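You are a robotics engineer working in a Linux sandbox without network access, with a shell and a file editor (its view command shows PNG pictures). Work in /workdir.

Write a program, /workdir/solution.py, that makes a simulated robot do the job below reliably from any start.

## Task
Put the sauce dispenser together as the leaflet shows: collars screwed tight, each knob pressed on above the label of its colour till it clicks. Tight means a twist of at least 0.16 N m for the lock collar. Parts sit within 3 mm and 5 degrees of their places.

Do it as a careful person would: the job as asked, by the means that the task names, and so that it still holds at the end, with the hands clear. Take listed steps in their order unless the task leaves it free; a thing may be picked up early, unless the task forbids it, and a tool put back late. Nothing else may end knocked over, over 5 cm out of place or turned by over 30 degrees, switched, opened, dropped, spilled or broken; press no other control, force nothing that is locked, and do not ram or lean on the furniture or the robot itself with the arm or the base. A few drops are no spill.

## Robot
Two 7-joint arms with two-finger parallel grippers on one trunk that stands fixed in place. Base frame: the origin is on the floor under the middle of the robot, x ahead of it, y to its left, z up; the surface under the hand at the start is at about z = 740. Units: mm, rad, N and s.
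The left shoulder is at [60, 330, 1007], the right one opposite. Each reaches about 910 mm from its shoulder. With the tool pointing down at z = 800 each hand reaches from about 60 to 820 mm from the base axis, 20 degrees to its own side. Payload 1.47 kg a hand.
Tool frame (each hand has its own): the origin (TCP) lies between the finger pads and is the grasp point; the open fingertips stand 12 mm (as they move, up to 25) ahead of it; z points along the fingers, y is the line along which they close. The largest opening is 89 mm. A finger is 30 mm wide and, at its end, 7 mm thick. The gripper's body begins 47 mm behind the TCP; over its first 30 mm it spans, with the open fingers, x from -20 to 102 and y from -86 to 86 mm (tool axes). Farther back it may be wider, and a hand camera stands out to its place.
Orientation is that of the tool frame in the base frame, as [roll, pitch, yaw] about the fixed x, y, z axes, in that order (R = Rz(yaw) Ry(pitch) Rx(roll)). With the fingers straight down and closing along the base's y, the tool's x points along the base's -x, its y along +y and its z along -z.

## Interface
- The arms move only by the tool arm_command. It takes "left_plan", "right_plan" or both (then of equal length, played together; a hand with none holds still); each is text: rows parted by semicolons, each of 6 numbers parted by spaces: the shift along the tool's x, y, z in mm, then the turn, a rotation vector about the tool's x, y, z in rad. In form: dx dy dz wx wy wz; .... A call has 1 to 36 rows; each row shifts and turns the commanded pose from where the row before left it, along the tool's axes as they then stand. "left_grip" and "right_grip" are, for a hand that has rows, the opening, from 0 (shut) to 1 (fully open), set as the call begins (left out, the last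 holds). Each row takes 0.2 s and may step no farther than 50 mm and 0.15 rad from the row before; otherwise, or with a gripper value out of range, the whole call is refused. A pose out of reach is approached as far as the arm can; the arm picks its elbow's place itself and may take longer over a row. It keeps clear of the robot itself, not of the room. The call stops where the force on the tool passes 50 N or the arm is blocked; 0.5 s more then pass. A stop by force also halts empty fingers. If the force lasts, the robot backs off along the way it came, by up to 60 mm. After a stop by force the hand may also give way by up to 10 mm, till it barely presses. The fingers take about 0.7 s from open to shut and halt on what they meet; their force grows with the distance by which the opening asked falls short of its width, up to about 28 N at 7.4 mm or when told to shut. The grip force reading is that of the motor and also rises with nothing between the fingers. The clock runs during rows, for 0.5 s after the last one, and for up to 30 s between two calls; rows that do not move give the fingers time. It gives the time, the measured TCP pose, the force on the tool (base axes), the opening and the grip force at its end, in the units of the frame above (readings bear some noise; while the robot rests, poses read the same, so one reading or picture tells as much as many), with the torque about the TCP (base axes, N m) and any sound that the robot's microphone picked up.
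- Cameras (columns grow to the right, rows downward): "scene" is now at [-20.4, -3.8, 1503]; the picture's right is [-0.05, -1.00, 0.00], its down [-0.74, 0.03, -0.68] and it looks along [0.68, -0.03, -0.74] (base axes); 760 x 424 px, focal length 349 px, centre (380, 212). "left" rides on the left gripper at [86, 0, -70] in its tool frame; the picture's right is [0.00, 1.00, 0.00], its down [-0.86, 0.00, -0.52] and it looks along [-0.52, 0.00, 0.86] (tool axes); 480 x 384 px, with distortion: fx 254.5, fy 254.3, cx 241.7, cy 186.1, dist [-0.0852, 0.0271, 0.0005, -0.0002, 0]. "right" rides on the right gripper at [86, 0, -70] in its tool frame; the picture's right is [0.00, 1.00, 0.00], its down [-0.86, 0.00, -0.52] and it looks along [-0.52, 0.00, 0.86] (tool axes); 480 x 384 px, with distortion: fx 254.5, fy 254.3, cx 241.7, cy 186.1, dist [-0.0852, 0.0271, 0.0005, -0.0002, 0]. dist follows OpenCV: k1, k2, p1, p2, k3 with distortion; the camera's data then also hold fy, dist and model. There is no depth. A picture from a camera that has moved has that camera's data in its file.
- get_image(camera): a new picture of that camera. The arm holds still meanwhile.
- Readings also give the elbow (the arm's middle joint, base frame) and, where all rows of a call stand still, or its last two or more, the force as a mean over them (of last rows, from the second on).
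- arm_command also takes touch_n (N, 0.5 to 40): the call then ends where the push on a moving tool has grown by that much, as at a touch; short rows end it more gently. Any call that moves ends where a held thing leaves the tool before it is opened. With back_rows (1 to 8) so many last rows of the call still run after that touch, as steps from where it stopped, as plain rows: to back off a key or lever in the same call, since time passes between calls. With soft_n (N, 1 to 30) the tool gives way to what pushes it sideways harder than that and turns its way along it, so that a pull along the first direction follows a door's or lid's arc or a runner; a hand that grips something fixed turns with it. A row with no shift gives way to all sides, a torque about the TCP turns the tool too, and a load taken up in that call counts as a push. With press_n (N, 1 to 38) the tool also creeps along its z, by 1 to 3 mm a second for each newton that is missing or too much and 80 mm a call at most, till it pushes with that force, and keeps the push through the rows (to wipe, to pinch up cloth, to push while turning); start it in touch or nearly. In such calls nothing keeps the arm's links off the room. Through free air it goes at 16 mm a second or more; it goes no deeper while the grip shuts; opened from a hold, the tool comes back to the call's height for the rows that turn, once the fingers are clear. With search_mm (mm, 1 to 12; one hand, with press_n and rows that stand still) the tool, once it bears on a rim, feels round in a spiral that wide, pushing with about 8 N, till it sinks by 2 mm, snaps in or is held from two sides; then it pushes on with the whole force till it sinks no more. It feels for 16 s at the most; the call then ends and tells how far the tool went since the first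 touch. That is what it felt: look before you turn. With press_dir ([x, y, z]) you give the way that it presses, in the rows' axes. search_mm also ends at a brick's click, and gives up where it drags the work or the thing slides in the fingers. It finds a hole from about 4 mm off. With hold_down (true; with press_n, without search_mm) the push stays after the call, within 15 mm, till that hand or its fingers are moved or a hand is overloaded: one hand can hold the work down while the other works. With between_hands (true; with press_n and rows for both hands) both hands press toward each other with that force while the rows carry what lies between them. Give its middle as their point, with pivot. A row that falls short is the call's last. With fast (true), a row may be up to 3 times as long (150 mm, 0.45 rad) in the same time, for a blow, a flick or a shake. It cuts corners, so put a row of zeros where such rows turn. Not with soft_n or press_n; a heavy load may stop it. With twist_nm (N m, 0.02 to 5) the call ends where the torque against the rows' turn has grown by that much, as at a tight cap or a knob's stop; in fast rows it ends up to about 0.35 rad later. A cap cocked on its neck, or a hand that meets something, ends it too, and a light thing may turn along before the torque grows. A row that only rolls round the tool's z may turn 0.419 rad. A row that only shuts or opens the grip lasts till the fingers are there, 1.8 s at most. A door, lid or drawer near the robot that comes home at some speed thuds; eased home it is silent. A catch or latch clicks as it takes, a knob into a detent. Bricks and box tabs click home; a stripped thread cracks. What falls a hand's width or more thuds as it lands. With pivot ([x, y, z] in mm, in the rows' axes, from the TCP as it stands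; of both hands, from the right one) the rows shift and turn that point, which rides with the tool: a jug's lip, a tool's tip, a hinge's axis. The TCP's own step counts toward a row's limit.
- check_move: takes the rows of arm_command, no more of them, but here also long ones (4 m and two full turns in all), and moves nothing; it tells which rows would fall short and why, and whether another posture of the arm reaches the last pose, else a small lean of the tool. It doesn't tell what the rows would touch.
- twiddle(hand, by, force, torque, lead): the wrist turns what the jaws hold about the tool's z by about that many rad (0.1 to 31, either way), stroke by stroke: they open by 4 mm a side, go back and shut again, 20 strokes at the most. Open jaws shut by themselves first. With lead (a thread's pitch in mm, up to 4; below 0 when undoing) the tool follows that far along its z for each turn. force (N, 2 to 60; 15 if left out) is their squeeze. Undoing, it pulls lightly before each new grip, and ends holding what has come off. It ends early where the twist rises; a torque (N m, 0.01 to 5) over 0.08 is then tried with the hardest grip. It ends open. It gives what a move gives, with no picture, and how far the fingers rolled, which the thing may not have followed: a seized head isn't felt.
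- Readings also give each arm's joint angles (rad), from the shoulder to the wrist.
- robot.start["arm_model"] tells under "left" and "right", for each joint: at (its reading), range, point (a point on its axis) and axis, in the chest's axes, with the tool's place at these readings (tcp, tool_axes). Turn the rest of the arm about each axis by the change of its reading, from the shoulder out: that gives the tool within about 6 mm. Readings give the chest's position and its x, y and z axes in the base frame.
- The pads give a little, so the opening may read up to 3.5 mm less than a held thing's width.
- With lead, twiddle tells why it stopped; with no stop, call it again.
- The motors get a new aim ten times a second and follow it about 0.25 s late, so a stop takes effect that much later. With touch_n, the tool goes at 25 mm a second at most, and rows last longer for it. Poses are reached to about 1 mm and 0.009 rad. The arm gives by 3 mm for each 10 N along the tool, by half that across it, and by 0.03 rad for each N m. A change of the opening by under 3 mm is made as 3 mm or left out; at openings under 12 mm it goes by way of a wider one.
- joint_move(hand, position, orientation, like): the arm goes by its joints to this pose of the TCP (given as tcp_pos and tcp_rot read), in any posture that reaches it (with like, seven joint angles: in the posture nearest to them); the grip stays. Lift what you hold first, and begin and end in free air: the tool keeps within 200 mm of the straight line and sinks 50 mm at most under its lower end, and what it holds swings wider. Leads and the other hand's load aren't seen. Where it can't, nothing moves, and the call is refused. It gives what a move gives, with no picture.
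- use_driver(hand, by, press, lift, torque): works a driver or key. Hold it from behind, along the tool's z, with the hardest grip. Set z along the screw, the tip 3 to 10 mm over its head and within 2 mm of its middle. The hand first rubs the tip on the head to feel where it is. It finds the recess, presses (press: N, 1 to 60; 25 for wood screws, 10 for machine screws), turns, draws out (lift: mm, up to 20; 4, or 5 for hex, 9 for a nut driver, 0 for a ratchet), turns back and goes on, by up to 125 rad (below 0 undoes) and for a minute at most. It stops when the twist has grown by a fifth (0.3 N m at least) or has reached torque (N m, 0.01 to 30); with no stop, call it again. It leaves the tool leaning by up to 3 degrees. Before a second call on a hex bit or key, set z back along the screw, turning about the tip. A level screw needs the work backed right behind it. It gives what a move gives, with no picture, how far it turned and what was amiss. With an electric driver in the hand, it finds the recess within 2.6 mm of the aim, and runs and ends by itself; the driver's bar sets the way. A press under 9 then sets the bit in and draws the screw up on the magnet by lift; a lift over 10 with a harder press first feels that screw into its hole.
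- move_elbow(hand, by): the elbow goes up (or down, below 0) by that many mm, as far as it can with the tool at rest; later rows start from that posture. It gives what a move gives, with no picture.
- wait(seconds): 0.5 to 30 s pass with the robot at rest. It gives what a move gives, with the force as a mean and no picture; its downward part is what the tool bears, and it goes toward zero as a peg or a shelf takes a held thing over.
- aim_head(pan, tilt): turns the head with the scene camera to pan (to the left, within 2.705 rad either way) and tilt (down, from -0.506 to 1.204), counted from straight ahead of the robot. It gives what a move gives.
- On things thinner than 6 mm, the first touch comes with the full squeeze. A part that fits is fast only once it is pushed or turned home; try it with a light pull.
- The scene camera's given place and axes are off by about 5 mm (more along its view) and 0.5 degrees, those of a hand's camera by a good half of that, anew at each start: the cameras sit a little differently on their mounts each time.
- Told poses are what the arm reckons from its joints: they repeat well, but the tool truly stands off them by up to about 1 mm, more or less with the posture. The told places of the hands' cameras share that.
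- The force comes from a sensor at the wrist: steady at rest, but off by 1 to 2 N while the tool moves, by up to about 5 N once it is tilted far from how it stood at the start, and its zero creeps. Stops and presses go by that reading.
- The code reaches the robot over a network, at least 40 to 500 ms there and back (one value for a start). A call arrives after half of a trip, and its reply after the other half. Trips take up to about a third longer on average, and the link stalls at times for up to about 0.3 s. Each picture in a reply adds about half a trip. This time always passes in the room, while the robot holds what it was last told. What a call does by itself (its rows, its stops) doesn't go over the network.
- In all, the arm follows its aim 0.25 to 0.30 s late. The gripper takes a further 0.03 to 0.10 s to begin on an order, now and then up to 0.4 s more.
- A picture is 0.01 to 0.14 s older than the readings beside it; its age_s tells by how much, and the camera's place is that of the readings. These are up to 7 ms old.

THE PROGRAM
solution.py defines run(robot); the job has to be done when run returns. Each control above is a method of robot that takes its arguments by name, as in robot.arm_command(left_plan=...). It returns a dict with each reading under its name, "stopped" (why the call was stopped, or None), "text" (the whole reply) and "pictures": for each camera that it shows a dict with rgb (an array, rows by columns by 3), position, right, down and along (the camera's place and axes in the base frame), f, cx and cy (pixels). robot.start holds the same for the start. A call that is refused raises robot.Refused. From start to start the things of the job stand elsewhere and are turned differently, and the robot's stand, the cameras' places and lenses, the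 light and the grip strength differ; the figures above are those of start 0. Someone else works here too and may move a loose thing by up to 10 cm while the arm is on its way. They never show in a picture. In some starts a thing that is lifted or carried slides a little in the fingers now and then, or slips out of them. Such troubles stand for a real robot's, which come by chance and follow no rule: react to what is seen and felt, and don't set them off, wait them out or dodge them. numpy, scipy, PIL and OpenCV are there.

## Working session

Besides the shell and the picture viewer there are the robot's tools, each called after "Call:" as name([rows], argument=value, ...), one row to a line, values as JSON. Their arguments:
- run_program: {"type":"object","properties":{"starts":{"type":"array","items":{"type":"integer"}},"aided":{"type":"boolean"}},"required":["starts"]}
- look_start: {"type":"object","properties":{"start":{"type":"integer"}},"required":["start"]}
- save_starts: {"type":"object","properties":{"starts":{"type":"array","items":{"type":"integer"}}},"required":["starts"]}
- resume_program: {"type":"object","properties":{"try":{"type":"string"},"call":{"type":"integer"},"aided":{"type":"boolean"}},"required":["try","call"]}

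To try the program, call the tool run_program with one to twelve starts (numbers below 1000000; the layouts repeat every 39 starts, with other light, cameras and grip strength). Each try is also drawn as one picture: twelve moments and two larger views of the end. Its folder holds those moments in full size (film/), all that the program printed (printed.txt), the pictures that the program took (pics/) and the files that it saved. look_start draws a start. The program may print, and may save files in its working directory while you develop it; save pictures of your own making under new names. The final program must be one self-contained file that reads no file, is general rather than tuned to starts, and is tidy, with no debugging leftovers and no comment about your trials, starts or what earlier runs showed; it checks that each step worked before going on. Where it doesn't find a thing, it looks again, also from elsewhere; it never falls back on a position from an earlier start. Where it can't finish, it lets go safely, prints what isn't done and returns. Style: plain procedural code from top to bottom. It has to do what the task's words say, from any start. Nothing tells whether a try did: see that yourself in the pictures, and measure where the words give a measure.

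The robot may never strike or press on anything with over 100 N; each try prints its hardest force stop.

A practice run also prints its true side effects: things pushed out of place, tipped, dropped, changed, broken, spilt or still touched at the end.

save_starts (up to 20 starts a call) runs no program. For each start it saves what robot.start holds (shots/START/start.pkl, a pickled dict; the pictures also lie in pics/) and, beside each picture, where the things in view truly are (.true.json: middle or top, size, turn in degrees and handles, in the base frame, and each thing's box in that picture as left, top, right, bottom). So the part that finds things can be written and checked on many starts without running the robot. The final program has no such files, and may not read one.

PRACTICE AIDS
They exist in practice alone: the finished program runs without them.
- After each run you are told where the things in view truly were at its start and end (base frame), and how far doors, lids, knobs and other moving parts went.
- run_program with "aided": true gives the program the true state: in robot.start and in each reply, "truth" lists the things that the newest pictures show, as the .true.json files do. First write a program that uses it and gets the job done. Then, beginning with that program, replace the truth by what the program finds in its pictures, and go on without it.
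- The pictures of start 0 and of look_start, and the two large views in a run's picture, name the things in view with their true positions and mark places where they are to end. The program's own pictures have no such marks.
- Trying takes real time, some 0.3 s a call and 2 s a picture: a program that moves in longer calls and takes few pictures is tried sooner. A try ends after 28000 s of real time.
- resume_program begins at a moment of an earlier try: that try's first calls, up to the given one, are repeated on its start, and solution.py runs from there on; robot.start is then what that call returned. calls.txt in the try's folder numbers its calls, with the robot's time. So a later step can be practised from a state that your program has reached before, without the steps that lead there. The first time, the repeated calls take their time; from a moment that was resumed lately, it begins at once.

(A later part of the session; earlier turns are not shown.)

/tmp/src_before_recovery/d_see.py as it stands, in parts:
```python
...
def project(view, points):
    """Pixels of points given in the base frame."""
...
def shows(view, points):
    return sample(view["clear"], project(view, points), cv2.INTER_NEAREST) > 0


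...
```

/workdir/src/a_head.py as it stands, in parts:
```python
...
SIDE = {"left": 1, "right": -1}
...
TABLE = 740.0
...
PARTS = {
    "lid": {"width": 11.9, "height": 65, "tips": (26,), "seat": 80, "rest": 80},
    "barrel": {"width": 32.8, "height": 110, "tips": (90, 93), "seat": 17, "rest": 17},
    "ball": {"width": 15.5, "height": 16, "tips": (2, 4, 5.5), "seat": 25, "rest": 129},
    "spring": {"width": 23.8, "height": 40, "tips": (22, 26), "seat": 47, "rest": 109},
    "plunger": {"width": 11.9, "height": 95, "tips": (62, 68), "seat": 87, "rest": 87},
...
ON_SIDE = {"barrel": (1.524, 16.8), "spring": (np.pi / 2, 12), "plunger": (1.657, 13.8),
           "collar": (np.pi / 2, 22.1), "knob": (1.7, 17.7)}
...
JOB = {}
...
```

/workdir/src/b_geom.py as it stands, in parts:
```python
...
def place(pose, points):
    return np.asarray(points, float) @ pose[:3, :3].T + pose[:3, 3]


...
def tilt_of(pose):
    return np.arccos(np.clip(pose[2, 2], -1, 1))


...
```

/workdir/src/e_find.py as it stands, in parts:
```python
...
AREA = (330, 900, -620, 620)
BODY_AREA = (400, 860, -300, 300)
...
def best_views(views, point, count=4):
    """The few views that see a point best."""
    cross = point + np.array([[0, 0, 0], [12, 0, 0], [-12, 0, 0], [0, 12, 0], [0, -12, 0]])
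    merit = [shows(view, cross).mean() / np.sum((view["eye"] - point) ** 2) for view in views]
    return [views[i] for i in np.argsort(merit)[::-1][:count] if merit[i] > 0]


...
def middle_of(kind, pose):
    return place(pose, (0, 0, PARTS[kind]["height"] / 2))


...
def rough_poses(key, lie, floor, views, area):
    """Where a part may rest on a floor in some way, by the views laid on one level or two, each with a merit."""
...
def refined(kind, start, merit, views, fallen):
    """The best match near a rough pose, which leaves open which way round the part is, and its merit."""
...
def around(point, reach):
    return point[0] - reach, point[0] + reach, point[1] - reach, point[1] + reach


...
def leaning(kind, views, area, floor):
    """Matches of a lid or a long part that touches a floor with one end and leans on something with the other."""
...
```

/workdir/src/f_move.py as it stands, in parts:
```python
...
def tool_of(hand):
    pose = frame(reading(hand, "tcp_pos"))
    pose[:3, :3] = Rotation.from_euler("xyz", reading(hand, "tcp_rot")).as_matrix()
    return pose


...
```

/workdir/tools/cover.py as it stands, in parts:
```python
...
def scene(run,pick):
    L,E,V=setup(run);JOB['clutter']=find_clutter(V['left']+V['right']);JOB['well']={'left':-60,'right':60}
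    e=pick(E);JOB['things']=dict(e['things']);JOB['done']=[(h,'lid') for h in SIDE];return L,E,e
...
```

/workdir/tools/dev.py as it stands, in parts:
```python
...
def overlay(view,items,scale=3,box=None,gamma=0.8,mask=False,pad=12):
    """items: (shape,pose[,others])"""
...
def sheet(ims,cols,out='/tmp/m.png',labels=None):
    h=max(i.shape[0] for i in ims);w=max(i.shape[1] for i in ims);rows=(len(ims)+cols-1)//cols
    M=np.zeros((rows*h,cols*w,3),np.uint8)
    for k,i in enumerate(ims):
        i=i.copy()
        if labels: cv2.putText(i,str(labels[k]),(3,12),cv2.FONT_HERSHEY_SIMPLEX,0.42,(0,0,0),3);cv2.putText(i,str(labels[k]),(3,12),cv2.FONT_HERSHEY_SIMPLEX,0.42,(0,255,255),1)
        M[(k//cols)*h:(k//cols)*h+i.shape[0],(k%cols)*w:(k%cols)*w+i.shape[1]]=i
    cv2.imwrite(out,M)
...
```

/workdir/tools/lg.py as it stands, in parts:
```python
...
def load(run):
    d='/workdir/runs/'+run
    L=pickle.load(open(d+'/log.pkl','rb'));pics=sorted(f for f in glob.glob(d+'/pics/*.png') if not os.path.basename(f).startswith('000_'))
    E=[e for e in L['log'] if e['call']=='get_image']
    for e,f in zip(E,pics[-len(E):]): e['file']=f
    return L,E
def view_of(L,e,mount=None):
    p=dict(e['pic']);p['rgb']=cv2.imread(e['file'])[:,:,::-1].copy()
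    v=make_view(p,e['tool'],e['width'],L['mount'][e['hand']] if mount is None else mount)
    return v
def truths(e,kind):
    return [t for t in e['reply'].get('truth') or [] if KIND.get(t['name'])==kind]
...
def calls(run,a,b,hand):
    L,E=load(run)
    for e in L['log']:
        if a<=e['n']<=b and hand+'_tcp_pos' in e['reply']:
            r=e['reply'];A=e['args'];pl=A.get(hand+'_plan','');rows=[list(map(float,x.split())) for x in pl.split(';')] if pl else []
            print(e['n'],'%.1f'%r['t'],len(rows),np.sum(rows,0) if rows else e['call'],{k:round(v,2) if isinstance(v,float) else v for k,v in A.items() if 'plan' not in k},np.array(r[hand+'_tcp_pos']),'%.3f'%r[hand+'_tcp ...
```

```bash
cd /workdir; grep -n "pose_numbers" src/*.py | cut -c1-170; grep -v "  feel\|CHECK" runs/027_start62/log.txt | cut -c1-200 | head -150
```

```text
src/f_move.py:46:def pose_numbers(hand, pose):
src/f_move.py:54:    return pose_numbers(hand, pose)[3] - bearing(hand, pose[:3, 3])
src/f_move.py:65:    change = pose_numbers(hand, goal) - pose_numbers(hand, start)
src/f_move.py:71:    first, last = pose_numbers(hand, start), pose_numbers(hand, goal)
src/f_move.py:231:    change = pose_numbers(hand, goal) - pose_numbers(hand, start)
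src/f_move.py:235:            first, last = (pose_numbers(hand, end) for end in crossing(z))
src/g_task.py:648:            back = pose_numbers(hand, start)[3] - pose_numbers(hand, tool_of(hand))[3]
src/g_task.py:667:    steps, before = [], pose_numbers(hand, tool_of(hand))[3]
src/g_task.py:672:    stroke = before - pose_numbers(hand, tool_of(hand))[3]
src/g_task.py:693:    come_down_to(hand, tool_pose(top + (0, 0, fingertip(0) + 7), pose_numbers(hand, tool_of(hand))[3]), 0)
  32.5 #20 FOUND True missing []
  51.9 #25   body q 0.86 err [-0.7, -0.7, -1.0] yaw -0.2 tilt 0.0/0
  51.9 #26 GRASP left ('left', 'lid') [617.01, 368.14, 794.71, 0.0, -0.0, -0.0] tw -0.07 open 29 cost 0
  56.0 #29   loose lid q 0.84 [676.2, 367.8, 776.6] err [1.2, -0.2, -0.4] yaw 0.0 tilt 0.0/0
  64.2 #33 PLANNED {('right', 'lid'): 0.51, ('right', 'knob'): 0.3, ('right', 'ball'): 0.53}
  70.5 #36   held lid q 0.78 err [0.6, -0.7, -0.5] yaw -0.1 tilt 0.4/0
  73.0 #39   held lid q 0.77 err [0.6, -0.6, -0.7] yaw 0.4 tilt 0.0/0
  73.0 #39   seated body q 0.81 [535.3, 79.5, 739.2] err [-0.7, -0.5, -0.8] yaw -0.3 tilt 0.0/0
  87.5 #48   seen lid 1 q 0.80 [594.6, 90.9, 820.5] err [0.1, 0.8, -1.0] yaw 0.0 tilt 0.3/0
  91.1 #51   seen lid 2 q 0.78 [594.5, 91.2, 820.4] err [-0.1, 0.9, -1.0] yaw 0.1 tilt 0.4/0
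  91.1 #51   seated lid q 0.83 [594.4, 91.5, 820.2] err [-0.1, 1.2, -1.3] yaw 0.1 tilt 0.2/0
  91.1 #51   check_seat left lid True
  91.1 #51 DONE left lid
 100.2 #56   body q 0.82 err [0.3, 0.1, -1.2] yaw -0.2 tilt 0.0/0
 100.2 #57 GRASP right ('right', 'lid') [616.56, -227.74, 794.65, -0.0, -0.0, -0.0] tw -0.18 open 29 cost 0
 105.1 #60   loose lid q 0.21 none
 109.3 #63   loose lid q 0.27 none
 109.3 #63 TROUBLE in ('measure_from_above',) the lid is not where it was
 154.6 #88   loose lid q 0.87 [614.0, -202.1, 775.4] err [0.1, -0.0, -1.6] yaw -0.5 tilt 0.0/0
 154.6 #88   inspect ('right', 'lid') [613.9, -201.7, 776.3] True
 154.6 #88 SEARCHED ('right', 'lid') True [614.0, -202.1, 775.4] err [0.1, -0.0, -1.6] yaw -0.5 tilt 0.0/0
 191.7 #93 POSTURE right True [0.2, 0.2, -0.53, 1.56, 0.1, 1.41, -0.34]
 196.2 #96   body q 0.80 err [0.3, -0.3, -1.0] yaw -0.3 tilt 0.0/0
 196.2 #97 GRASP right ('right', 'lid') [555.72, -197.51, 793.76, -0.08, 0.0, -0.0] tw -0.34 open 29 cost 1
 201.2 #100   loose lid q 0.79 [614.7, -201.7, 776.2] err [0.7, 0.3, -0.8] yaw -0.4 tilt 0.0/0
 212.7 #105 DROP right lid 0.51 [574.3, -110.6, 909.8]
 215.3 #107 TROUBLE in ('insert', 'right', 'lid') the lid slipped out of the fingers
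 284.9 #132   loose lid q 0.79 [555.4, -81.8, 800.3] err [0.7, -0.1, 0.4] yaw -0.2 tilt 25.9/26
 284.9 #132   inspect ('right', 'lid') [555.3, -82.1, 800.7] True
 284.9 #132 SEARCHED ('right', 'lid') True [555.4, -81.8, 800.3] err [0.7, -0.1, 0.4] yaw -0.2 tilt 25.9/26
 313.9 #135   body q 0.81 err [-0.3, -0.6, -2.2] yaw -0.2 tilt 0.0/0
 316.7 #138   loose lid q 0.79 [555.4, -81.7, 800.3] err [0.7, 0.0, 0.3] yaw -0.2 tilt 25.9/26
 316.7 #139 GRASP right ('right', 'lid') [529.17, -37.15, 793.33, 2.08, 0.11, 0.09] tw 1.52 open 29 cost 12
 335.4 #148   held lid q 0.66 err [0.8, -0.5, 0.4] yaw 0.7 tilt 0.8/0
 338.0 #151   held lid q 0.64 err [0.5, -0.5, -1.5] yaw -0.3 tilt 0.4/1
 338.0 #151   seated body q 0.81 [535.9, 79.0, 737.6] err [-0.1, -1.0, -2.4] yaw -0.4 tilt 0.0/0
 354.7 #162   seen lid 1 q 0.82 [476.5, 68.4, 819.4] err [0.1, -0.8, -2.1] yaw -0.5 tilt 0.1/0
 357.2 #165   seen lid 2 q 0.77 [476.4, 68.5, 820.3] err [0.2, -0.7, -1.2] yaw -0.3 tilt 0.2/0
 357.2 #165   seated lid q 0.79 [476.4, 68.8, 820.6] err [0.1, -0.4, -0.9] yaw -0.3 tilt 0.1/0
 357.2 #165   check_seat right lid True
 357.2 #165 DONE right lid
 357.2 #166 GRASP right ('right', 'barrel') [710.33, -114.92, 859.42, 0.86, -0.0, -0.0] tw 0.54 open 50 cost 1
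 361.7 #169   loose barrel q 0.67 [709.7, -115.5, 799.1] err [-0.3, -0.5, 0.1] yaw -0.2 tilt 0.0/0
 374.0 #176   held barrel q 0.35 err [-0.5, -1.4, 0.5] yaw -0.3 tilt 0.2/0
 374.0 #176   seated lid q 0.75 [476.5, 68.8, 820.7] err [0.2, -0.4, -0.8] yaw -0.3 tilt 0.2/0
 382.4 #180   held barrel q 0.37 err [-0.6, -1.1, 0.1] yaw -0.1 tilt 0.2/0
 382.4 #180   seated lid q 0.69 [476.5, 69.1, 820.6] err [0.2, 0.0, -1.0] yaw -0.3 tilt 0.3/0
 397.2 #190   seen barrel 1 q 0.78 [479.2, 69.0, 755.9] err [1.5, -0.8, -1.1] yaw -0.2 tilt 1.4/0
 400.0 #193   seen barrel 2 q 0.72 [477.7, 70.1, 757.0] err [0.5, -0.5, -0.0] yaw -0.4 tilt 0.4/0
 400.0 #193   seated barrel q 0.76 [477.3, 70.6, 756.6] err [0.2, -0.3, -0.4] yaw -0.4 tilt 0.1/0
 400.0 #193   check_seat right barrel True
 400.0 #193 DONE right barrel
 405.9 #196 GRASP left ('left', 'barrel') [710.68, 255.19, 859.79, 0.61, 0.0, -0.0] tw 0.72 open 50 cost 1
 410.5 #199   loose barrel q 0.54 [710.3, 255.3, 799.8] err [0.3, 0.3, 0.8] yaw -0.3 tilt 0.0/0
 424.3 #206   held barrel q 0.37 err [-0.4, 0.3, -0.1] yaw -0.8 tilt 0.6/1
 424.3 #206   seated lid q 0.72 [594.6, 91.0, 819.7] err [0.0, 0.7, -1.7] yaw 0.2 tilt 0.2/0
 435.4 #213   held barrel q 0.41 err [-0.0, 0.7, -0.2] yaw 0.3 tilt 0.6/0
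 435.4 #213   seated lid q 0.77 [594.5, 91.2, 820.1] err [0.0, -0.1, -1.4] yaw 0.1 tilt 0.3/0
 451.8 #224   seen barrel 1 q 0.67 [596.3, 92.0, 755.0] err [1.1, 0.5, -2.0] yaw -0.3 tilt 0.6/0
 455.6 #227   seen barrel 2 q 0.68 [595.4, 90.3, 755.9] err [0.4, -0.4, -1.1] yaw -0.5 tilt 0.3/0
 455.6 #227   seated barrel q 0.74 [595.4, 90.6, 756.4] err [0.4, -0.3, -0.6] yaw -0.3 tilt 0.1/0
 455.6 #227   check_seat left barrel True
 455.6 #227 DONE left barrel
 455.6 #228 GRASP left ('left', 'ball') [528.0, 340.73, 770.95, 0.02, -0.0, 0.0] tw 0.00 open 32 cost 0
 461.3 #231   loose ball q 0.56 [528.6, 341.2, 752.0] err [-0.4, 0.2, -0.0] yaw 0.0 tilt 0.0/0
 473.3 #238   held ball q 0.56 err [0.2, -0.1, 0.4] yaw 0.0 tilt 0.3/2
 473.3 #238   seated barrel q 0.72 [595.4, 90.6, 757.2] err [0.4, -0.3, 0.2] yaw -0.4 tilt 0.2/0
 476.5 #241 HEARD thud
 482.9 #245   bore ball 0.755
 482.9 #245   bore ball 0.224
 482.9 #245   seated barrel q 0.73 [595.3, 90.4, 756.9] err [0.3, -0.4, -0.1] yaw -0.5 tilt 0.2/0
 482.9 #245   check_seat left ball True
 482.9 #245 DONE left ball
 492.4 #248 GRASP right ('right', 'ball') [542.11, -278.64, 774.11, 1.54, -0.2, 0.0] tw 1.43 open 32 cost 47
 498.5 #251   loose ball q 0.57 [543.4, -282.8, 751.9] err [0.4, -0.8, -0.1] yaw 0.0 tilt 0.0/0
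 509.1 #256 DROP right ball 0.53 [521.8, -168.1, 888.1]
 509.1 #257 HEARD thud
 511.7 #258 TROUBLE in ('insert', 'right', 'ball') the ball slipped out of the fingers
 551.9 #283   loose ball q 0.39 [674.7, -151.3, 752.0] err [0.7, -0.3, -0.0] yaw 0.0 tilt 0.0/22
 551.9 #283   inspect ('right', 'ball') [676.0, -150.0, 752.0] True
 551.9 #283 SEARCHED ('right', 'ball') True [674.7, -151.3, 752.0] err [0.7, -0.3, -0.0] yaw 0.0 tilt 0.0/22
 551.9 #284 GRASP right ('right', 'ball') [674.57, -156.26, 770.94, 1.54, -0.0, -0.0] tw 1.27 open 32 cost 7
 557.5 #287   loose ball q 0.40 [674.5, -151.4, 752.0] err [0.5, -0.4, -0.0] yaw 0.0 tilt 0.0/22
 564.0 #291 TROUBLE in ('pick_up',) the jaws did not close on the ball
 605.5 #316   loose ball q 0.65 [514.8, -155.3, 754.1] err [-80.2, -246.3, -18.9] yaw 0.0 tilt 0.0/2
 605.5 #316   inspect ('right', 'ball') [514.3, -153.9, 754.0] True
 605.5 #316 SEARCHED ('right', 'ball') True [514.8, -155.3, 754.1] err [-80.2, -246.3, -18.9] yaw 0.0 tilt 0.0/2
 605.5 #317 GRASP right ('right', 'ball') [511.52, -155.9, 772.76, 0.19, 0.2, -0.0] tw -0.18 open 32 cost 17
 612.3 #320   loose ball q 0.72 [517.5, -154.4, 754.2] err [-77.5, -245.4, -18.8] yaw 0.0 tilt 0.0/2
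 621.2 #325 TROUBLE in ('pick_up',) the jaws did not close on the ball
 661.2 #350   loose ball q 0.10 [546.0, 12.6, 840.0] err [-49.0, -78.4, 67.0] yaw 0.0 tilt 0.0/2
 661.2 #350   inspect ('right', 'ball') [544.0, 14.0, 840.0] True
 661.2 #350 SEARCHED ('right', 'ball') True [546.0, 12.6, 840.0] err [-49.0, -78.4, 67.0] yaw 0.0 tilt 0.0/2
 661.2 #351 GRASP right ('right', 'ball') [541.69, 15.88, 863.9, -0.65, -0.2, -0.0] tw -1.27 open 32 cost 53
 682.2 #354   loose ball q 0.06 [551.5, 11.0, 840.1] err [-43.5, -80.0, 67.1] yaw 0.0 tilt 0.0/2
 691.1 #359 TROUBLE in ('pick_up',) the jaws did not close on the ball
 731.0 #384   loose ball q 0.10 [526.9, 146.3, 840.0] err [-68.1, 55.3, 67.0] yaw 0.0 tilt 0.0/2
 731.0 #384   inspect ('right', 'ball') [522.0, 142.0, 840.0] True
 731.0 #384 SEARCHED ('right', 'ball') True [526.9, 146.3, 840.0] err [-68.1, 55.3, 67.0] yaw 0.0 tilt 0.0/2
 731.0 #385 GRASP right ('right', 'ball') [526.88, 146.32, 862.46, 0.8, 0.0, -0.0] tw -0.00 open 32 cost 72
 744.7 #388   loose ball q 0.08 [528.1, 153.2, 840.0] err [-66.9, 62.2, 67.0] yaw 0.0 tilt 0.0/2
 754.0 #393 TROUBLE in ('pick_up',) the jaws did not close on the ball
 798.1 #418   inspect ('right', 'ball') [452.0, 214.0, 748.0] False
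 800.7 #421   inspect ('right', 'ball') [484.0, 216.0, 748.0] False
 805.8 #424   inspect ('right', 'ball') [580.0, 140.0, 840.0] False
 846.8 #445   loose ball q 0.08 none
 846.8 #445   inspect ('right', 'ball') [532.0, 100.0, 840.0] False
 850.4 #448   loose ball q 0.08 none
 850.4 #448   inspect ('right', 'ball') [542.0, 46.0, 840.0] False
 852.6 #451   loose ball q 0.07 [546.8, 15.0, 840.0] err [-48.2, -76.0, 67.0] yaw 0.0 tilt 0.0/2
 852.6 #451   inspect ('right', 'ball') [544.0, 36.0, 840.0] True
 852.6 #451 SEARCHED ('right', 'ball') True [546.8, 15.0, 840.0] err [-48.2, -76.0, 67.0] yaw 0.0 tilt 0.0/2
 852.6 #452 GRASP right ('right', 'ball') [549.14, 9.19, 861.24, -1.18, -0.38, -0.0] tw -1.79 open 32 cost 106
 875.1 #455   loose ball q 0.07 none
 882.0 #458   loose ball q 0.06 [546.6, 13.5, 840.0] err [-48.4, -77.5, 67.0] yaw 0.0 tilt 0.0/2
 897.1 #465 TROUBLE in ('pick_up',) the jaws did not close on the ball
 939.2 #490   inspect ('right', 'ball') [666.0, 214.0, 748.0] False
 943.8 #493   loose ball q 0.46 [468.5, 120.3, 840.0] err [-126.5, 29.3, 67.0] yaw 0.0 tilt 0.0/2
 943.8 #493   inspect ('right', 'ball') [466.0, 130.0, 840.0] True
 943.8 #493 SEARCHED ('right', 'ball') True [468.5, 120.3, 840.0] err [-126.5, 29.3, 67.0] yaw 0.0 tilt 0.0/2
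 943.8 #494 GRASP right ('right', 'ball') [468.26, 121.94, 863.07, 1.73, -0.38, 0.0] tw 0.90 open 32 cost 212
 962.6 #497   loose ball q 0.46 none
 968.4 #500   loose ball q 0.43 [467.7, 121.9, 840.0] err [-127.3, 30.9, 67.0] yaw 0.0 tilt 0.0/2
 985.4 #509   held ball q 0.43 err [-118.0, -20.4, 126.2] yaw 0.0 tilt 0.3/2
 985.4 #509   seated barrel q 0.46 [477.4, 70.7, 757.1] err [33.3, 39.7, -58.0] yaw -39.3 tilt 0.1/2
 994.8 #516   bore ball 0.826
 994.8 #516   bore ball 0.262
 994.8 #516   check_seat right ball False
 994.8 #516 TROUBLE in ('make_fast', 'right', 'ball') the ball is not seen in its place
 996.9 #519 FAILED right ball
```

```bash
cd /workdir; cat > /tmp/a.py <<'EOF'
import sys;sys.argv=['x'];exec(open('/workdir/tools/lg.py').read())
calls('027_start62',284,292,'right')
L,E=load('027_start62')
ims=[]
for e in E:
    if 280<e['n']<317:
        print(e['n'],e['hand'],[(t['centre']) for t in truths(e,'ball')])
for n in (283,287,316):
    e=[e for e in E if e['n']==n][0]
    ims.append(overlay(view_of(L,e),[],1.3))
sheet(ims,3)
EOF
python3 /tmp/a.py; cat runs/027_start62/printed.txt | head -30; ls runs/027_start62
```

```text
286 557.5 11 [40.13 15.5  12.59  0.13 -0.41 -0.65] {'right_grip': 0.37} [ 674.5 -156.5  810.1] 1.546 F [ 0.1  0.  -0.1] T0.01 w 32.8  
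288 559.1 1 [ 0.1  -0.18  0.2  -0.   -0.    0.  ] {} [ 673.4 -155.6  810. ] 1.545 F [ 0.   0.4 -0.2] T0.00 w 32.8  
289 561.7 9 [ 0.12 -0.14 39.1   0.    0.    0.  ] {'touch_n': 5} [ 674.6 -156.   784.7] 1.545 F [0.  0.1 0. ] T0.01 w 32.8 stopped in row 9 (right hand): 
290 563.0 2 [0. 0. 0. 0. 0. 0.] {'right_grip': 0.37} [ 674.1 -156.   785. ] 1.545 F [ 0.3 -0.4  0.5] T0.00 w 32.8  
291 564.0 1 [ -0.44   0.27 -25.9    0.     0.     0.  ] {} [ 673.7 -156.4  810.1] 1.545 F [ 0.1  0.  -0.4] T0.00 w 32.8  
283 right [[595.0, 91.0, 773.0], [674.0, -151.0, 752.0]]
287 right [[595.0, 91.0, 773.0], [674.0, -151.0, 752.0]]
296 right [[595.0, 91.0, 773.0]]
299 right [[595.0, 91.0, 773.0], [674.0, -151.0, 752.0]]
303 right [[595.0, 91.0, 773.0], [674.0, -151.0, 752.0]]
305 right [[595.0, 91.0, 773.0], [674.0, -151.0, 752.0]]
307 right [[595.0, 91.0, 773.0], [674.0, -151.0, 752.0]]
309 right [[595.0, 91.0, 773.0], [674.0, -151.0, 752.0]]
311 right [[595.0, 91.0, 773.0], [674.0, -151.0, 752.0]]
313 right [[595.0, 91.0, 773.0]]
316 right [[595.0, 91.0, 773.0]]
yellow pump: the lid is not where it was
yellow pump: the lid slipped out of the fingers
yellow pump: the ball slipped out of the fingers
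yellow pump: the jaws did not close on the ball
yellow pump: the jaws did not close on the ball
yellow pump: the jaws did not close on the ball
yellow pump: the jaws did not close on the ball
yellow pump: the jaws did not close on the ball
yellow pump: the ball is not seen in its place
Stopped: the ball of the yellow pump could not be fitted
Not done: ball (right hand), spring (left hand), spring (right hand), plunger (left hand), plunger (right hand), collar (left hand), collar (right hand), knob (left hand), knob (right hand)
done 5 of 14, 523 calls, sim 1004 s, real 1516 s
calls.txt
film
film.png
log.pkl
log.txt
pics
printed.txt
solution.py
```

View /tmp/m.png

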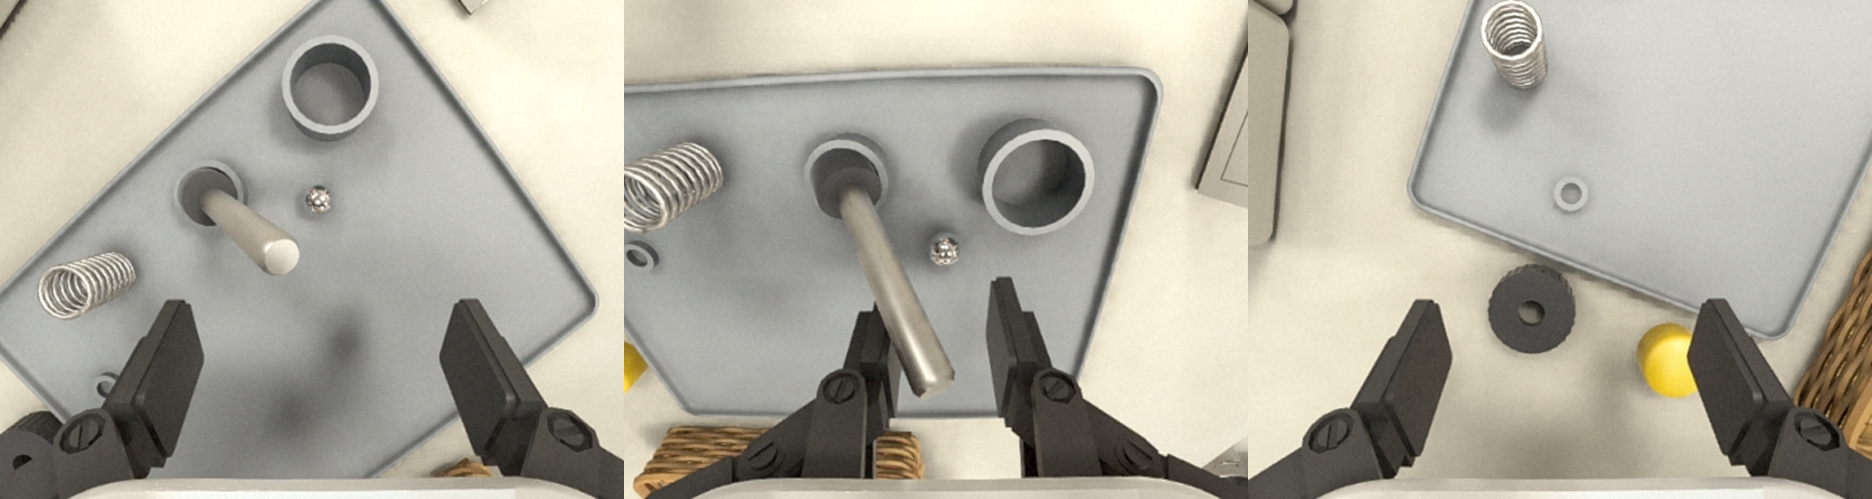

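```bash
cd /workdir; cat > /tmp/a.py <<'EOF'
import sys;sys.argv=['x'];exec(open('/workdir/tools/lg.py').read())
L,E=load('027_start62')
e=[e for e in L['log'] if e['n']==289][0];JOB['reading']=e['reply'];T=tool_of('right');print(e['reply']['stopped'])
for n in (283,287,299,303):
  p=[e for e in E if e['n']==n][0]
  for t in truths(p,'plunger'):
    print(n,t['centre'],t.get('tilt'),t.get('size'),place(np.linalg.inv(T),np.array(t['centre'])+(0,0,47.5)))
p=[e for e in E if e['n']==287][0]
print(p['things']['right','plunger'][:3,3])
EOF
python3 /tmp/a.py; sed -n 285,295p runs/027_start62/calls.txt | cut -c1-300
```

```text
stopped in row 9 (right hand): the force on the tool changed by as much as was asked; the commanded pose now lies on the row's line, as far along as the tool got
283 [635.0, 255.0, 791.0] 0 [25.0, 25.0, 95.0] [409.73 -50.16 -54.65]
283 [645.0, -133.0, 790.0] 32 [25.0, 25.0, 95.0] [ 22.12 -30.15 -52.86]
287 [635.0, 255.0, 791.0] 0 [25.0, 25.0, 95.0] [409.73 -50.16 -54.65]
287 [652.0, -128.0, 790.0] 33 [25.0, 25.0, 95.0] [ 27.3  -23.28 -52.87]
299 [635.0, 255.0, 791.0] 0 [25.0, 25.0, 95.0] [409.73 -50.16 -54.65]
299 [653.0, -128.0, 790.0] 35 [25.0, 25.0, 95.0] [ 27.33 -22.28 -52.87]
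303 [635.0, 255.0, 791.0] 0 [25.0, 25.0, 95.0] [409.73 -50.16 -54.65]
303 [653.0, -128.0, 790.0] 35 [25.0, 25.0, 95.0] [ 27.33 -22.28 -52.87]
[ 635.53 -114.84  744.82]
285 554.4 s check_move
286 557.5 s arm_command
287 557.9 s get_image
288 559.1 s arm_command
289 561.7 s arm_command
290 563.0 s arm_command
291 564.0 s arm_command
292 564.4 s check_move
293 569.1 s arm_command
294 569.5 s check_move
295 573.8 s arm_command
```

```bash
cd /workdir; cat runs/02[2-7]*/log.txt | grep "loose ball" | awk '{for(i=1;i<=NF;i++) if($i=="q") q=$(i+1); print q, $0}' | python3 -c "
import sys,re,numpy as np
t=[];f=[]
for l in sys.stdin:
    m=re.search(r'err \[(.*?)\]',l)
    if not m: continue
    e=np.linalg.norm([float(x) for x in m.group(1).split(',')]);(t if e<6 else f).append(float(l.split()[0]))
print('true',len(t),sorted(t)[:15]);print('false',sorted(f))
"; grep -v "  feel\|CHECK" runs/027_start68/log.txt | cut -c1-200 | sed -n 18,70p
cat > /tmp/a.py <<'EOF'
import sys;sys.argv=['x'];exec(open('/workdir/tools/lg.py').read())
import collections
W=collections.defaultdict(list)
for d in sorted(glob.glob('/workdir/runs/02[4-7]_*')):
    try: L=pickle.load(open(d+'/log.pkl','rb'))
    except Exception: continue
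    for e in L['log']:
        if e['call']=='get_image' and e.get('held'): W[e['held']['kind']].append(e['width'])
for k,v in W.items(): print(k,PARTS[k]['width'],np.percentile(v,[0,1,5,50,95,99,100]))
EOF
python3 /tmp/a.py
```

```text
true 96 [0.22, 0.23, 0.27, 0.33, 0.33, 0.33, 0.34, 0.34, 0.34, 0.35, 0.35, 0.36, 0.36, 0.36, 0.36]
false [0.06, 0.06, 0.06, 0.06, 0.07, 0.07, 0.07, 0.07, 0.08, 0.09, 0.1, 0.1, 0.1, 0.13, 0.14, 0.19, 0.43, 0.46, 0.54, 0.63, 0.64, 0.65, 0.65, 0.66, 0.66, 0.72]
  98.1 #71   check_seat left lid True
  98.1 #71 DONE left lid
 105.3 #76   body q 0.74 err [-0.3, -0.2, -0.9] yaw -0.3 tilt 0.0/0
 105.3 #77 GRASP right ('right', 'lid') [669.2, -413.34, 794.39, -0.01, 0.0, -0.0] tw 0.12 open 29 cost 0
 108.3 #80   loose lid q 0.79 [728.5, -414.0, 776.4] err [1.5, 0.2, -0.6] yaw 0.4 tilt 0.0/0
 120.6 #87   held lid q 0.73 err [0.5, 0.9, -0.4] yaw -0.5 tilt 0.5/1
 122.3 #90   held lid q 0.71 err [0.3, 0.9, -0.1] yaw -0.3 tilt 0.5/0
 122.3 #90   seated body q 0.87 [596.4, -134.2, 738.8] err [-0.6, -0.2, -1.2] yaw -0.2 tilt 0.0/0
 132.9 #97   seen lid 1 q 0.80 [653.6, -150.7, 820.4] err [-0.1, 0.9, -1.1] yaw 0.1 tilt 0.2/0
 135.7 #100   seen lid 2 q 0.77 [653.8, -151.2, 820.7] err [0.1, 0.4, -0.7] yaw 0.1 tilt 0.3/0
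 135.7 #100   seated lid q 0.86 [653.8, -151.5, 820.7] err [-0.0, 0.0, -0.8] yaw 0.1 tilt 0.1/0
 135.7 #100   check_seat right lid True
 135.7 #100 DONE right lid
 135.7 #101 GRASP right ('right', 'barrel') [760.58, -301.55, 859.11, 0.04, 0.2, 0.0] tw -0.00 open 50 cost 8
 139.6 #104   loose barrel q 0.72 [763.7, -301.5, 799.5] err [-0.3, -0.5, 0.5] yaw 1.0 tilt 0.0/0
 151.3 #111   held barrel q 0.32 err [-1.0, -0.9, 0.1] yaw 0.3 tilt 0.2/0
 151.3 #111   seated lid q 0.83 [653.7, -151.5, 820.9] err [-0.1, 0.0, -0.6] yaw 0.1 tilt 0.2/0
 159.9 #117   held barrel q 0.39 err [-0.3, -0.8, -0.2] yaw 0.6 tilt 0.6/0
 159.9 #117   seated lid q 0.75 [653.8, -151.2, 820.9] err [0.0, -0.7, -0.6] yaw 0.1 tilt 0.2/0
 173.1 #126   seen barrel 1 q 0.74 [653.3, -150.3, 756.6] err [-0.3, -0.0, -0.4] yaw 0.0 tilt 0.5/0
 176.1 #129   seen barrel 2 q 0.75 [654.3, -150.4, 756.9] err [0.3, -0.3, -0.1] yaw -0.0 tilt 0.1/0
 176.1 #129   seated barrel q 0.85 [654.3, -150.4, 756.9] err [0.3, -0.4, -0.1] yaw 0.1 tilt 0.0/0
 176.1 #129   check_seat right barrel True
 176.1 #129 DONE right barrel
 179.9 #132 GRASP left ('left', 'barrel') [752.6, 57.07, 857.44, -0.38, 0.2, 0.0] tw -0.00 open 50 cost 13
 184.1 #135   loose barrel q 0.44 [759.7, 54.6, 799.2] err [-0.3, -0.4, 0.2] yaw -0.1 tilt 0.0/0
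 192.4 #140 DROP left barrel 0.27 [763.9, 43.0, 864.6]
 192.4 #141 HEARD thud
 194.5 #142 TROUBLE in ('insert', 'left', 'barrel') the barrel slipped out of the fingers
 261.1 #167 POSTURE left True [0.19, 0.2, -0.52, 1.56, 0.1, 1.41, -0.34]
 337.4 #197 SEARCHED ('left', 'barrel') False
 337.4 #197 FAILED left barrel
lid 11.9 [11.8 11.8 11.9 12.  12.1 12.1 12.1]
barrel 32.8 [31.2 31.2 31.3 32.  32.9 32.9 32.9]
ball 15.5 [12.1  15.26 15.73 15.95 16.1  16.1  16.1 ]
spring 23.8 [23.5  23.5  23.55 24.5  24.8  24.8  24.8 ]
plunger 11.9 [11.5 11.5 11.5 11.9 12.1 12.1 12.1]
collar 43.5 [41.5  41.55 41.6  43.2  44.   44.1  44.1 ]
knob 35.6 [35.3 35.3 35.5 35.6 36.  36.  36. ]
```

```bash
cd /workdir; cat > /tmp/a.py <<'EOF'
import sys;sys.argv=['x'];exec(open('/workdir/tools/lg.py').read())
L,E=load('027_start68')
ims=[]
for e in E:
    if 142<e['n']<170:
        T=[t for t in truths(e,'barrel') if t['centre'][1]>0]
        print(e['n'],e['hand'],T[:1])
        if T: ims.append(overlay(view_of(L,e),[],1.3))
sheet(ims[:6],3)
EOF
python3 /tmp/a.py | cut -c1-300
```

```text
147 left [{'name': 'pump barrel', 'centre': [783.0, 99.0, 776.0], 'size': [40.0, 40.0, 110.0], 'yaw': 120.0, 'tilt': 101, 'foot_top_z': [740.0, 812.0]}]
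150 left [{'name': 'pump barrel', 'centre': [783.0, 99.0, 776.0], 'size': [40.0, 40.0, 110.0], 'yaw': 120.0, 'tilt': 101, 'foot_top_z': [740.0, 812.0]}]
154 left [{'name': 'pump barrel', 'centre': [783.0, 99.0, 776.0], 'size': [40.0, 40.0, 110.0], 'yaw': 120.0, 'tilt': 101, 'foot_top_z': [740.0, 812.0]}]
156 left [{'name': 'pump barrel', 'centre': [783.0, 99.0, 776.0], 'size': [40.0, 40.0, 110.0], 'yaw': 120.0, 'tilt': 101, 'foot_top_z': [740.0, 812.0]}]
158 left [{'name': 'pump barrel', 'centre': [783.0, 99.0, 776.0], 'size': [40.0, 40.0, 110.0], 'yaw': 120.0, 'tilt': 101, 'foot_top_z': [740.0, 812.0]}]
160 left [{'name': 'pump barrel', 'centre': [783.0, 99.0, 776.0], 'size': [40.0, 40.0, 110.0], 'yaw': 120.0, 'tilt': 101, 'foot_top_z': [740.0, 812.0]}]
162 left [{'name': 'pump barrel', 'centre': [783.0, 99.0, 776.0], 'size': [40.0, 40.0, 110.0], 'yaw': 120.0, 'tilt': 101, 'foot_top_z': [740.0, 812.0]}]
164 left [{'name': 'pump barrel', 'centre': [783.0, 99.0, 776.0], 'size': [40.0, 40.0, 110.0], 'yaw': 120.0, 'tilt': 101, 'foot_top_z': [740.0, 812.0]}]
```

View /tmp/m.png

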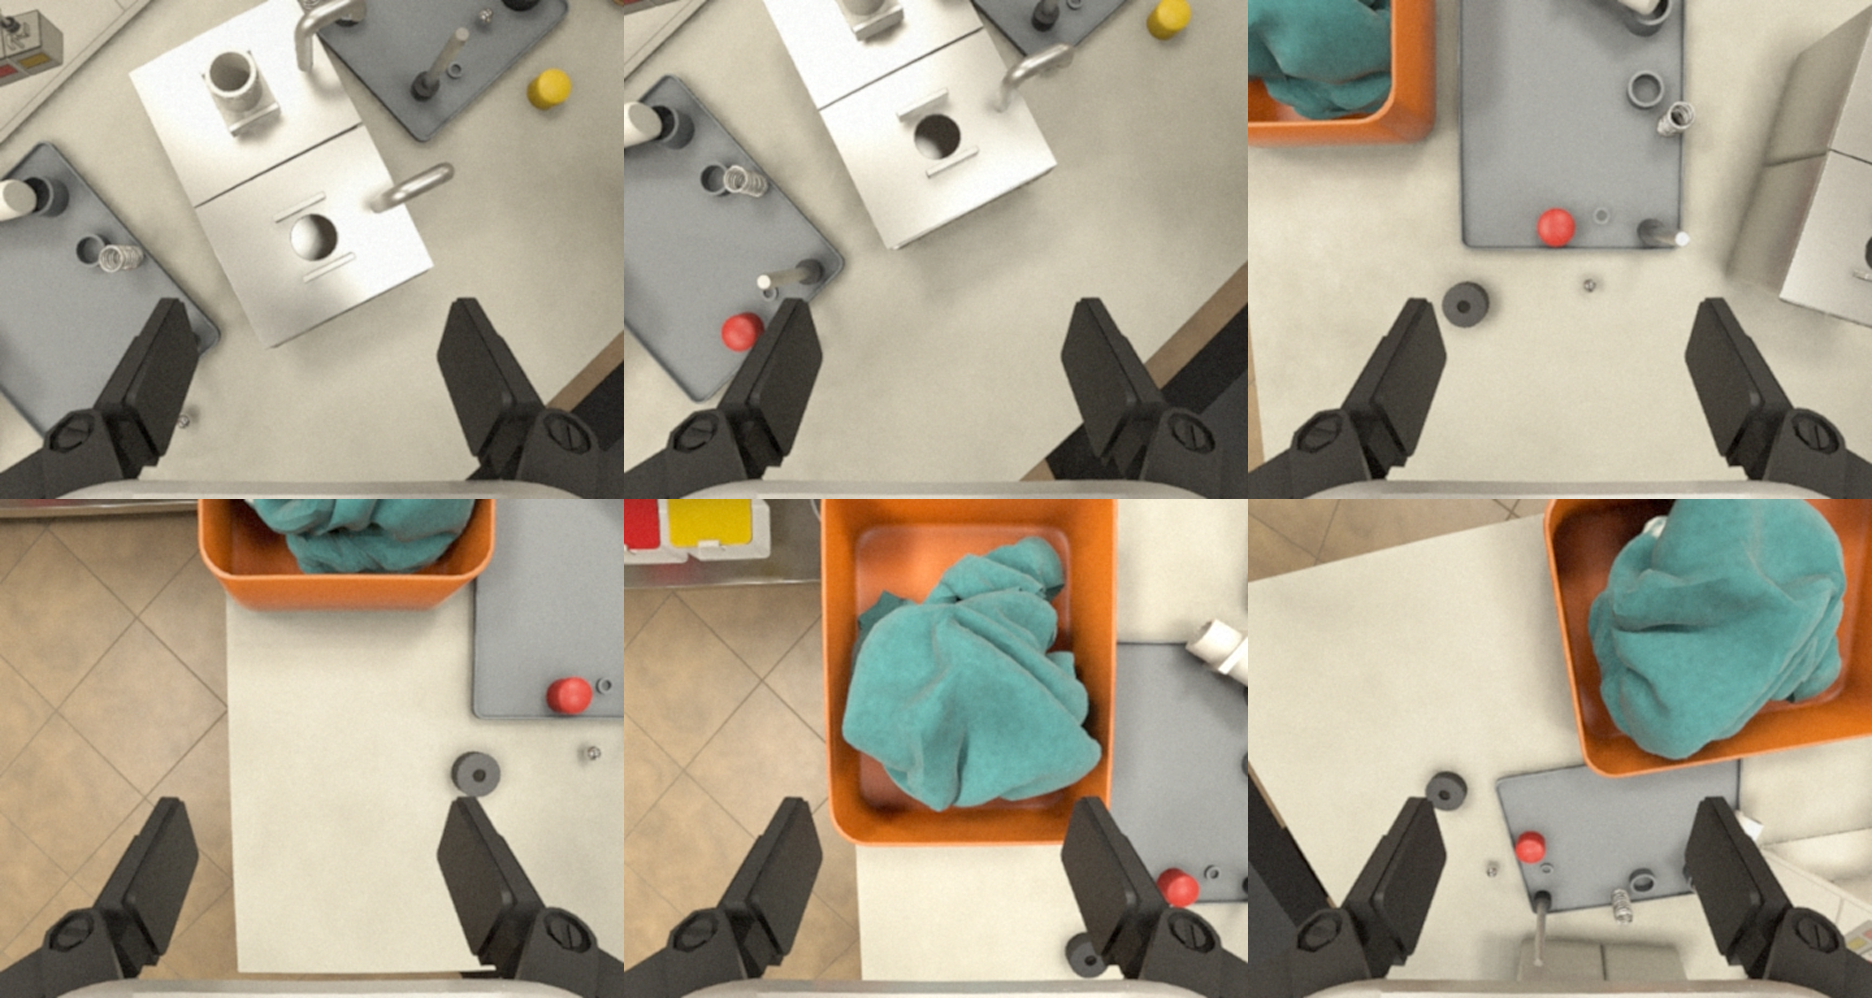

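```bash
cd /workdir; cat > /tmp/a.py <<'EOF'
import sys;sys.argv=['x'];exec(open('tools/cover.py').read().split("if __name__=='__main__':\n    if")[0])
L,E,e=scene('027_start68',lambda E:[e for e in E if 142<e['n']<170][0])
key=('left','barrel');JOB['done']=[(h,'lid') for h in SIDE]+[('right','barrel')];JOB['sought']={key:[]}
V=[view_of(L,e) for e in E if 142<e['n']<165];print(len(V))
c=np.array([783,99,776.])
print([ (round(shows(v,c[None]+[[0,0,0],[20,20,0],[-20,-20,0]]).mean(),2),np.round(project(v,c))) for v in V])
for area in (BODY_AREA,around(c,110)):
    t=time.time();F=leaning('barrel',V,area,TABLE+2)
    print(time.time()-t,[(middle_of('barrel',p),round(tilt_of(p),2),round(q,2)) for p,q in F])
r=rough_poses(key,ON_SIDE['barrel'],TABLE+2,V,AREA)[:10]
for p,m in r:
    P,q=refined('barrel',p,m,V,True);print(middle_of('barrel',p),round(m,2),middle_of('barrel',P),round(tilt_of(P),2),round(q,2))
ims=[overlay(v,[],1.3) for v in best_views(V,c)]
sheet(ims,2)
EOF
python3 /tmp/a.py | cut -c1-600
```

```text
8
[(np.float64(0.0), array([-18., 160.])), (np.float64(0.33), array([-17., 103.])), (np.float64(0.0), array([272., -24.])), (np.float64(0.0), array([498., -52.])), (np.float64(0.33), array([482., 128.])), (np.float64(0.0), array([368., 275.])), (np.float64(1.0), array([270., 129.])), (np.float64(1.0), array([90., 58.]))]
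15.365681409835815 []
7.232072591781616 []
[786.    98.   763.37] 0.76 [784.    97.8  769.65] 1.67 0.32
[770.    70.   763.37] 0.58 [769.88  70.27 763.46] 1.52 0.26
[ 572.   -268.    763.37] 0.53 [ 572.82 -266.97  763.12] 1.52 0.15
[778.   208.   763.37] 0.53 [775.52 206.59 763.47] 1.52 0.19
[748.   114.   763.37] 0.5 [747.72 114.26 763.33] 1.52 0.11
[554.    98.   763.37] 0.5 [552.84  95.64 763.41] 1.52 0.18
[744.   208.   763.37] 0.48 [747.21 206.99 763.12] 1.52 0.2
[804.   516.   759.37] 0.48 [803.19 513.57 759.28] 1.52 0.24
[736.    94.   763.37] 0.48 [735.85  93.14 763.27] 1.52 0.15
[548.    24.   763.37] 0.48 [550.31  23.8  762.47] 1.52 0.17
```

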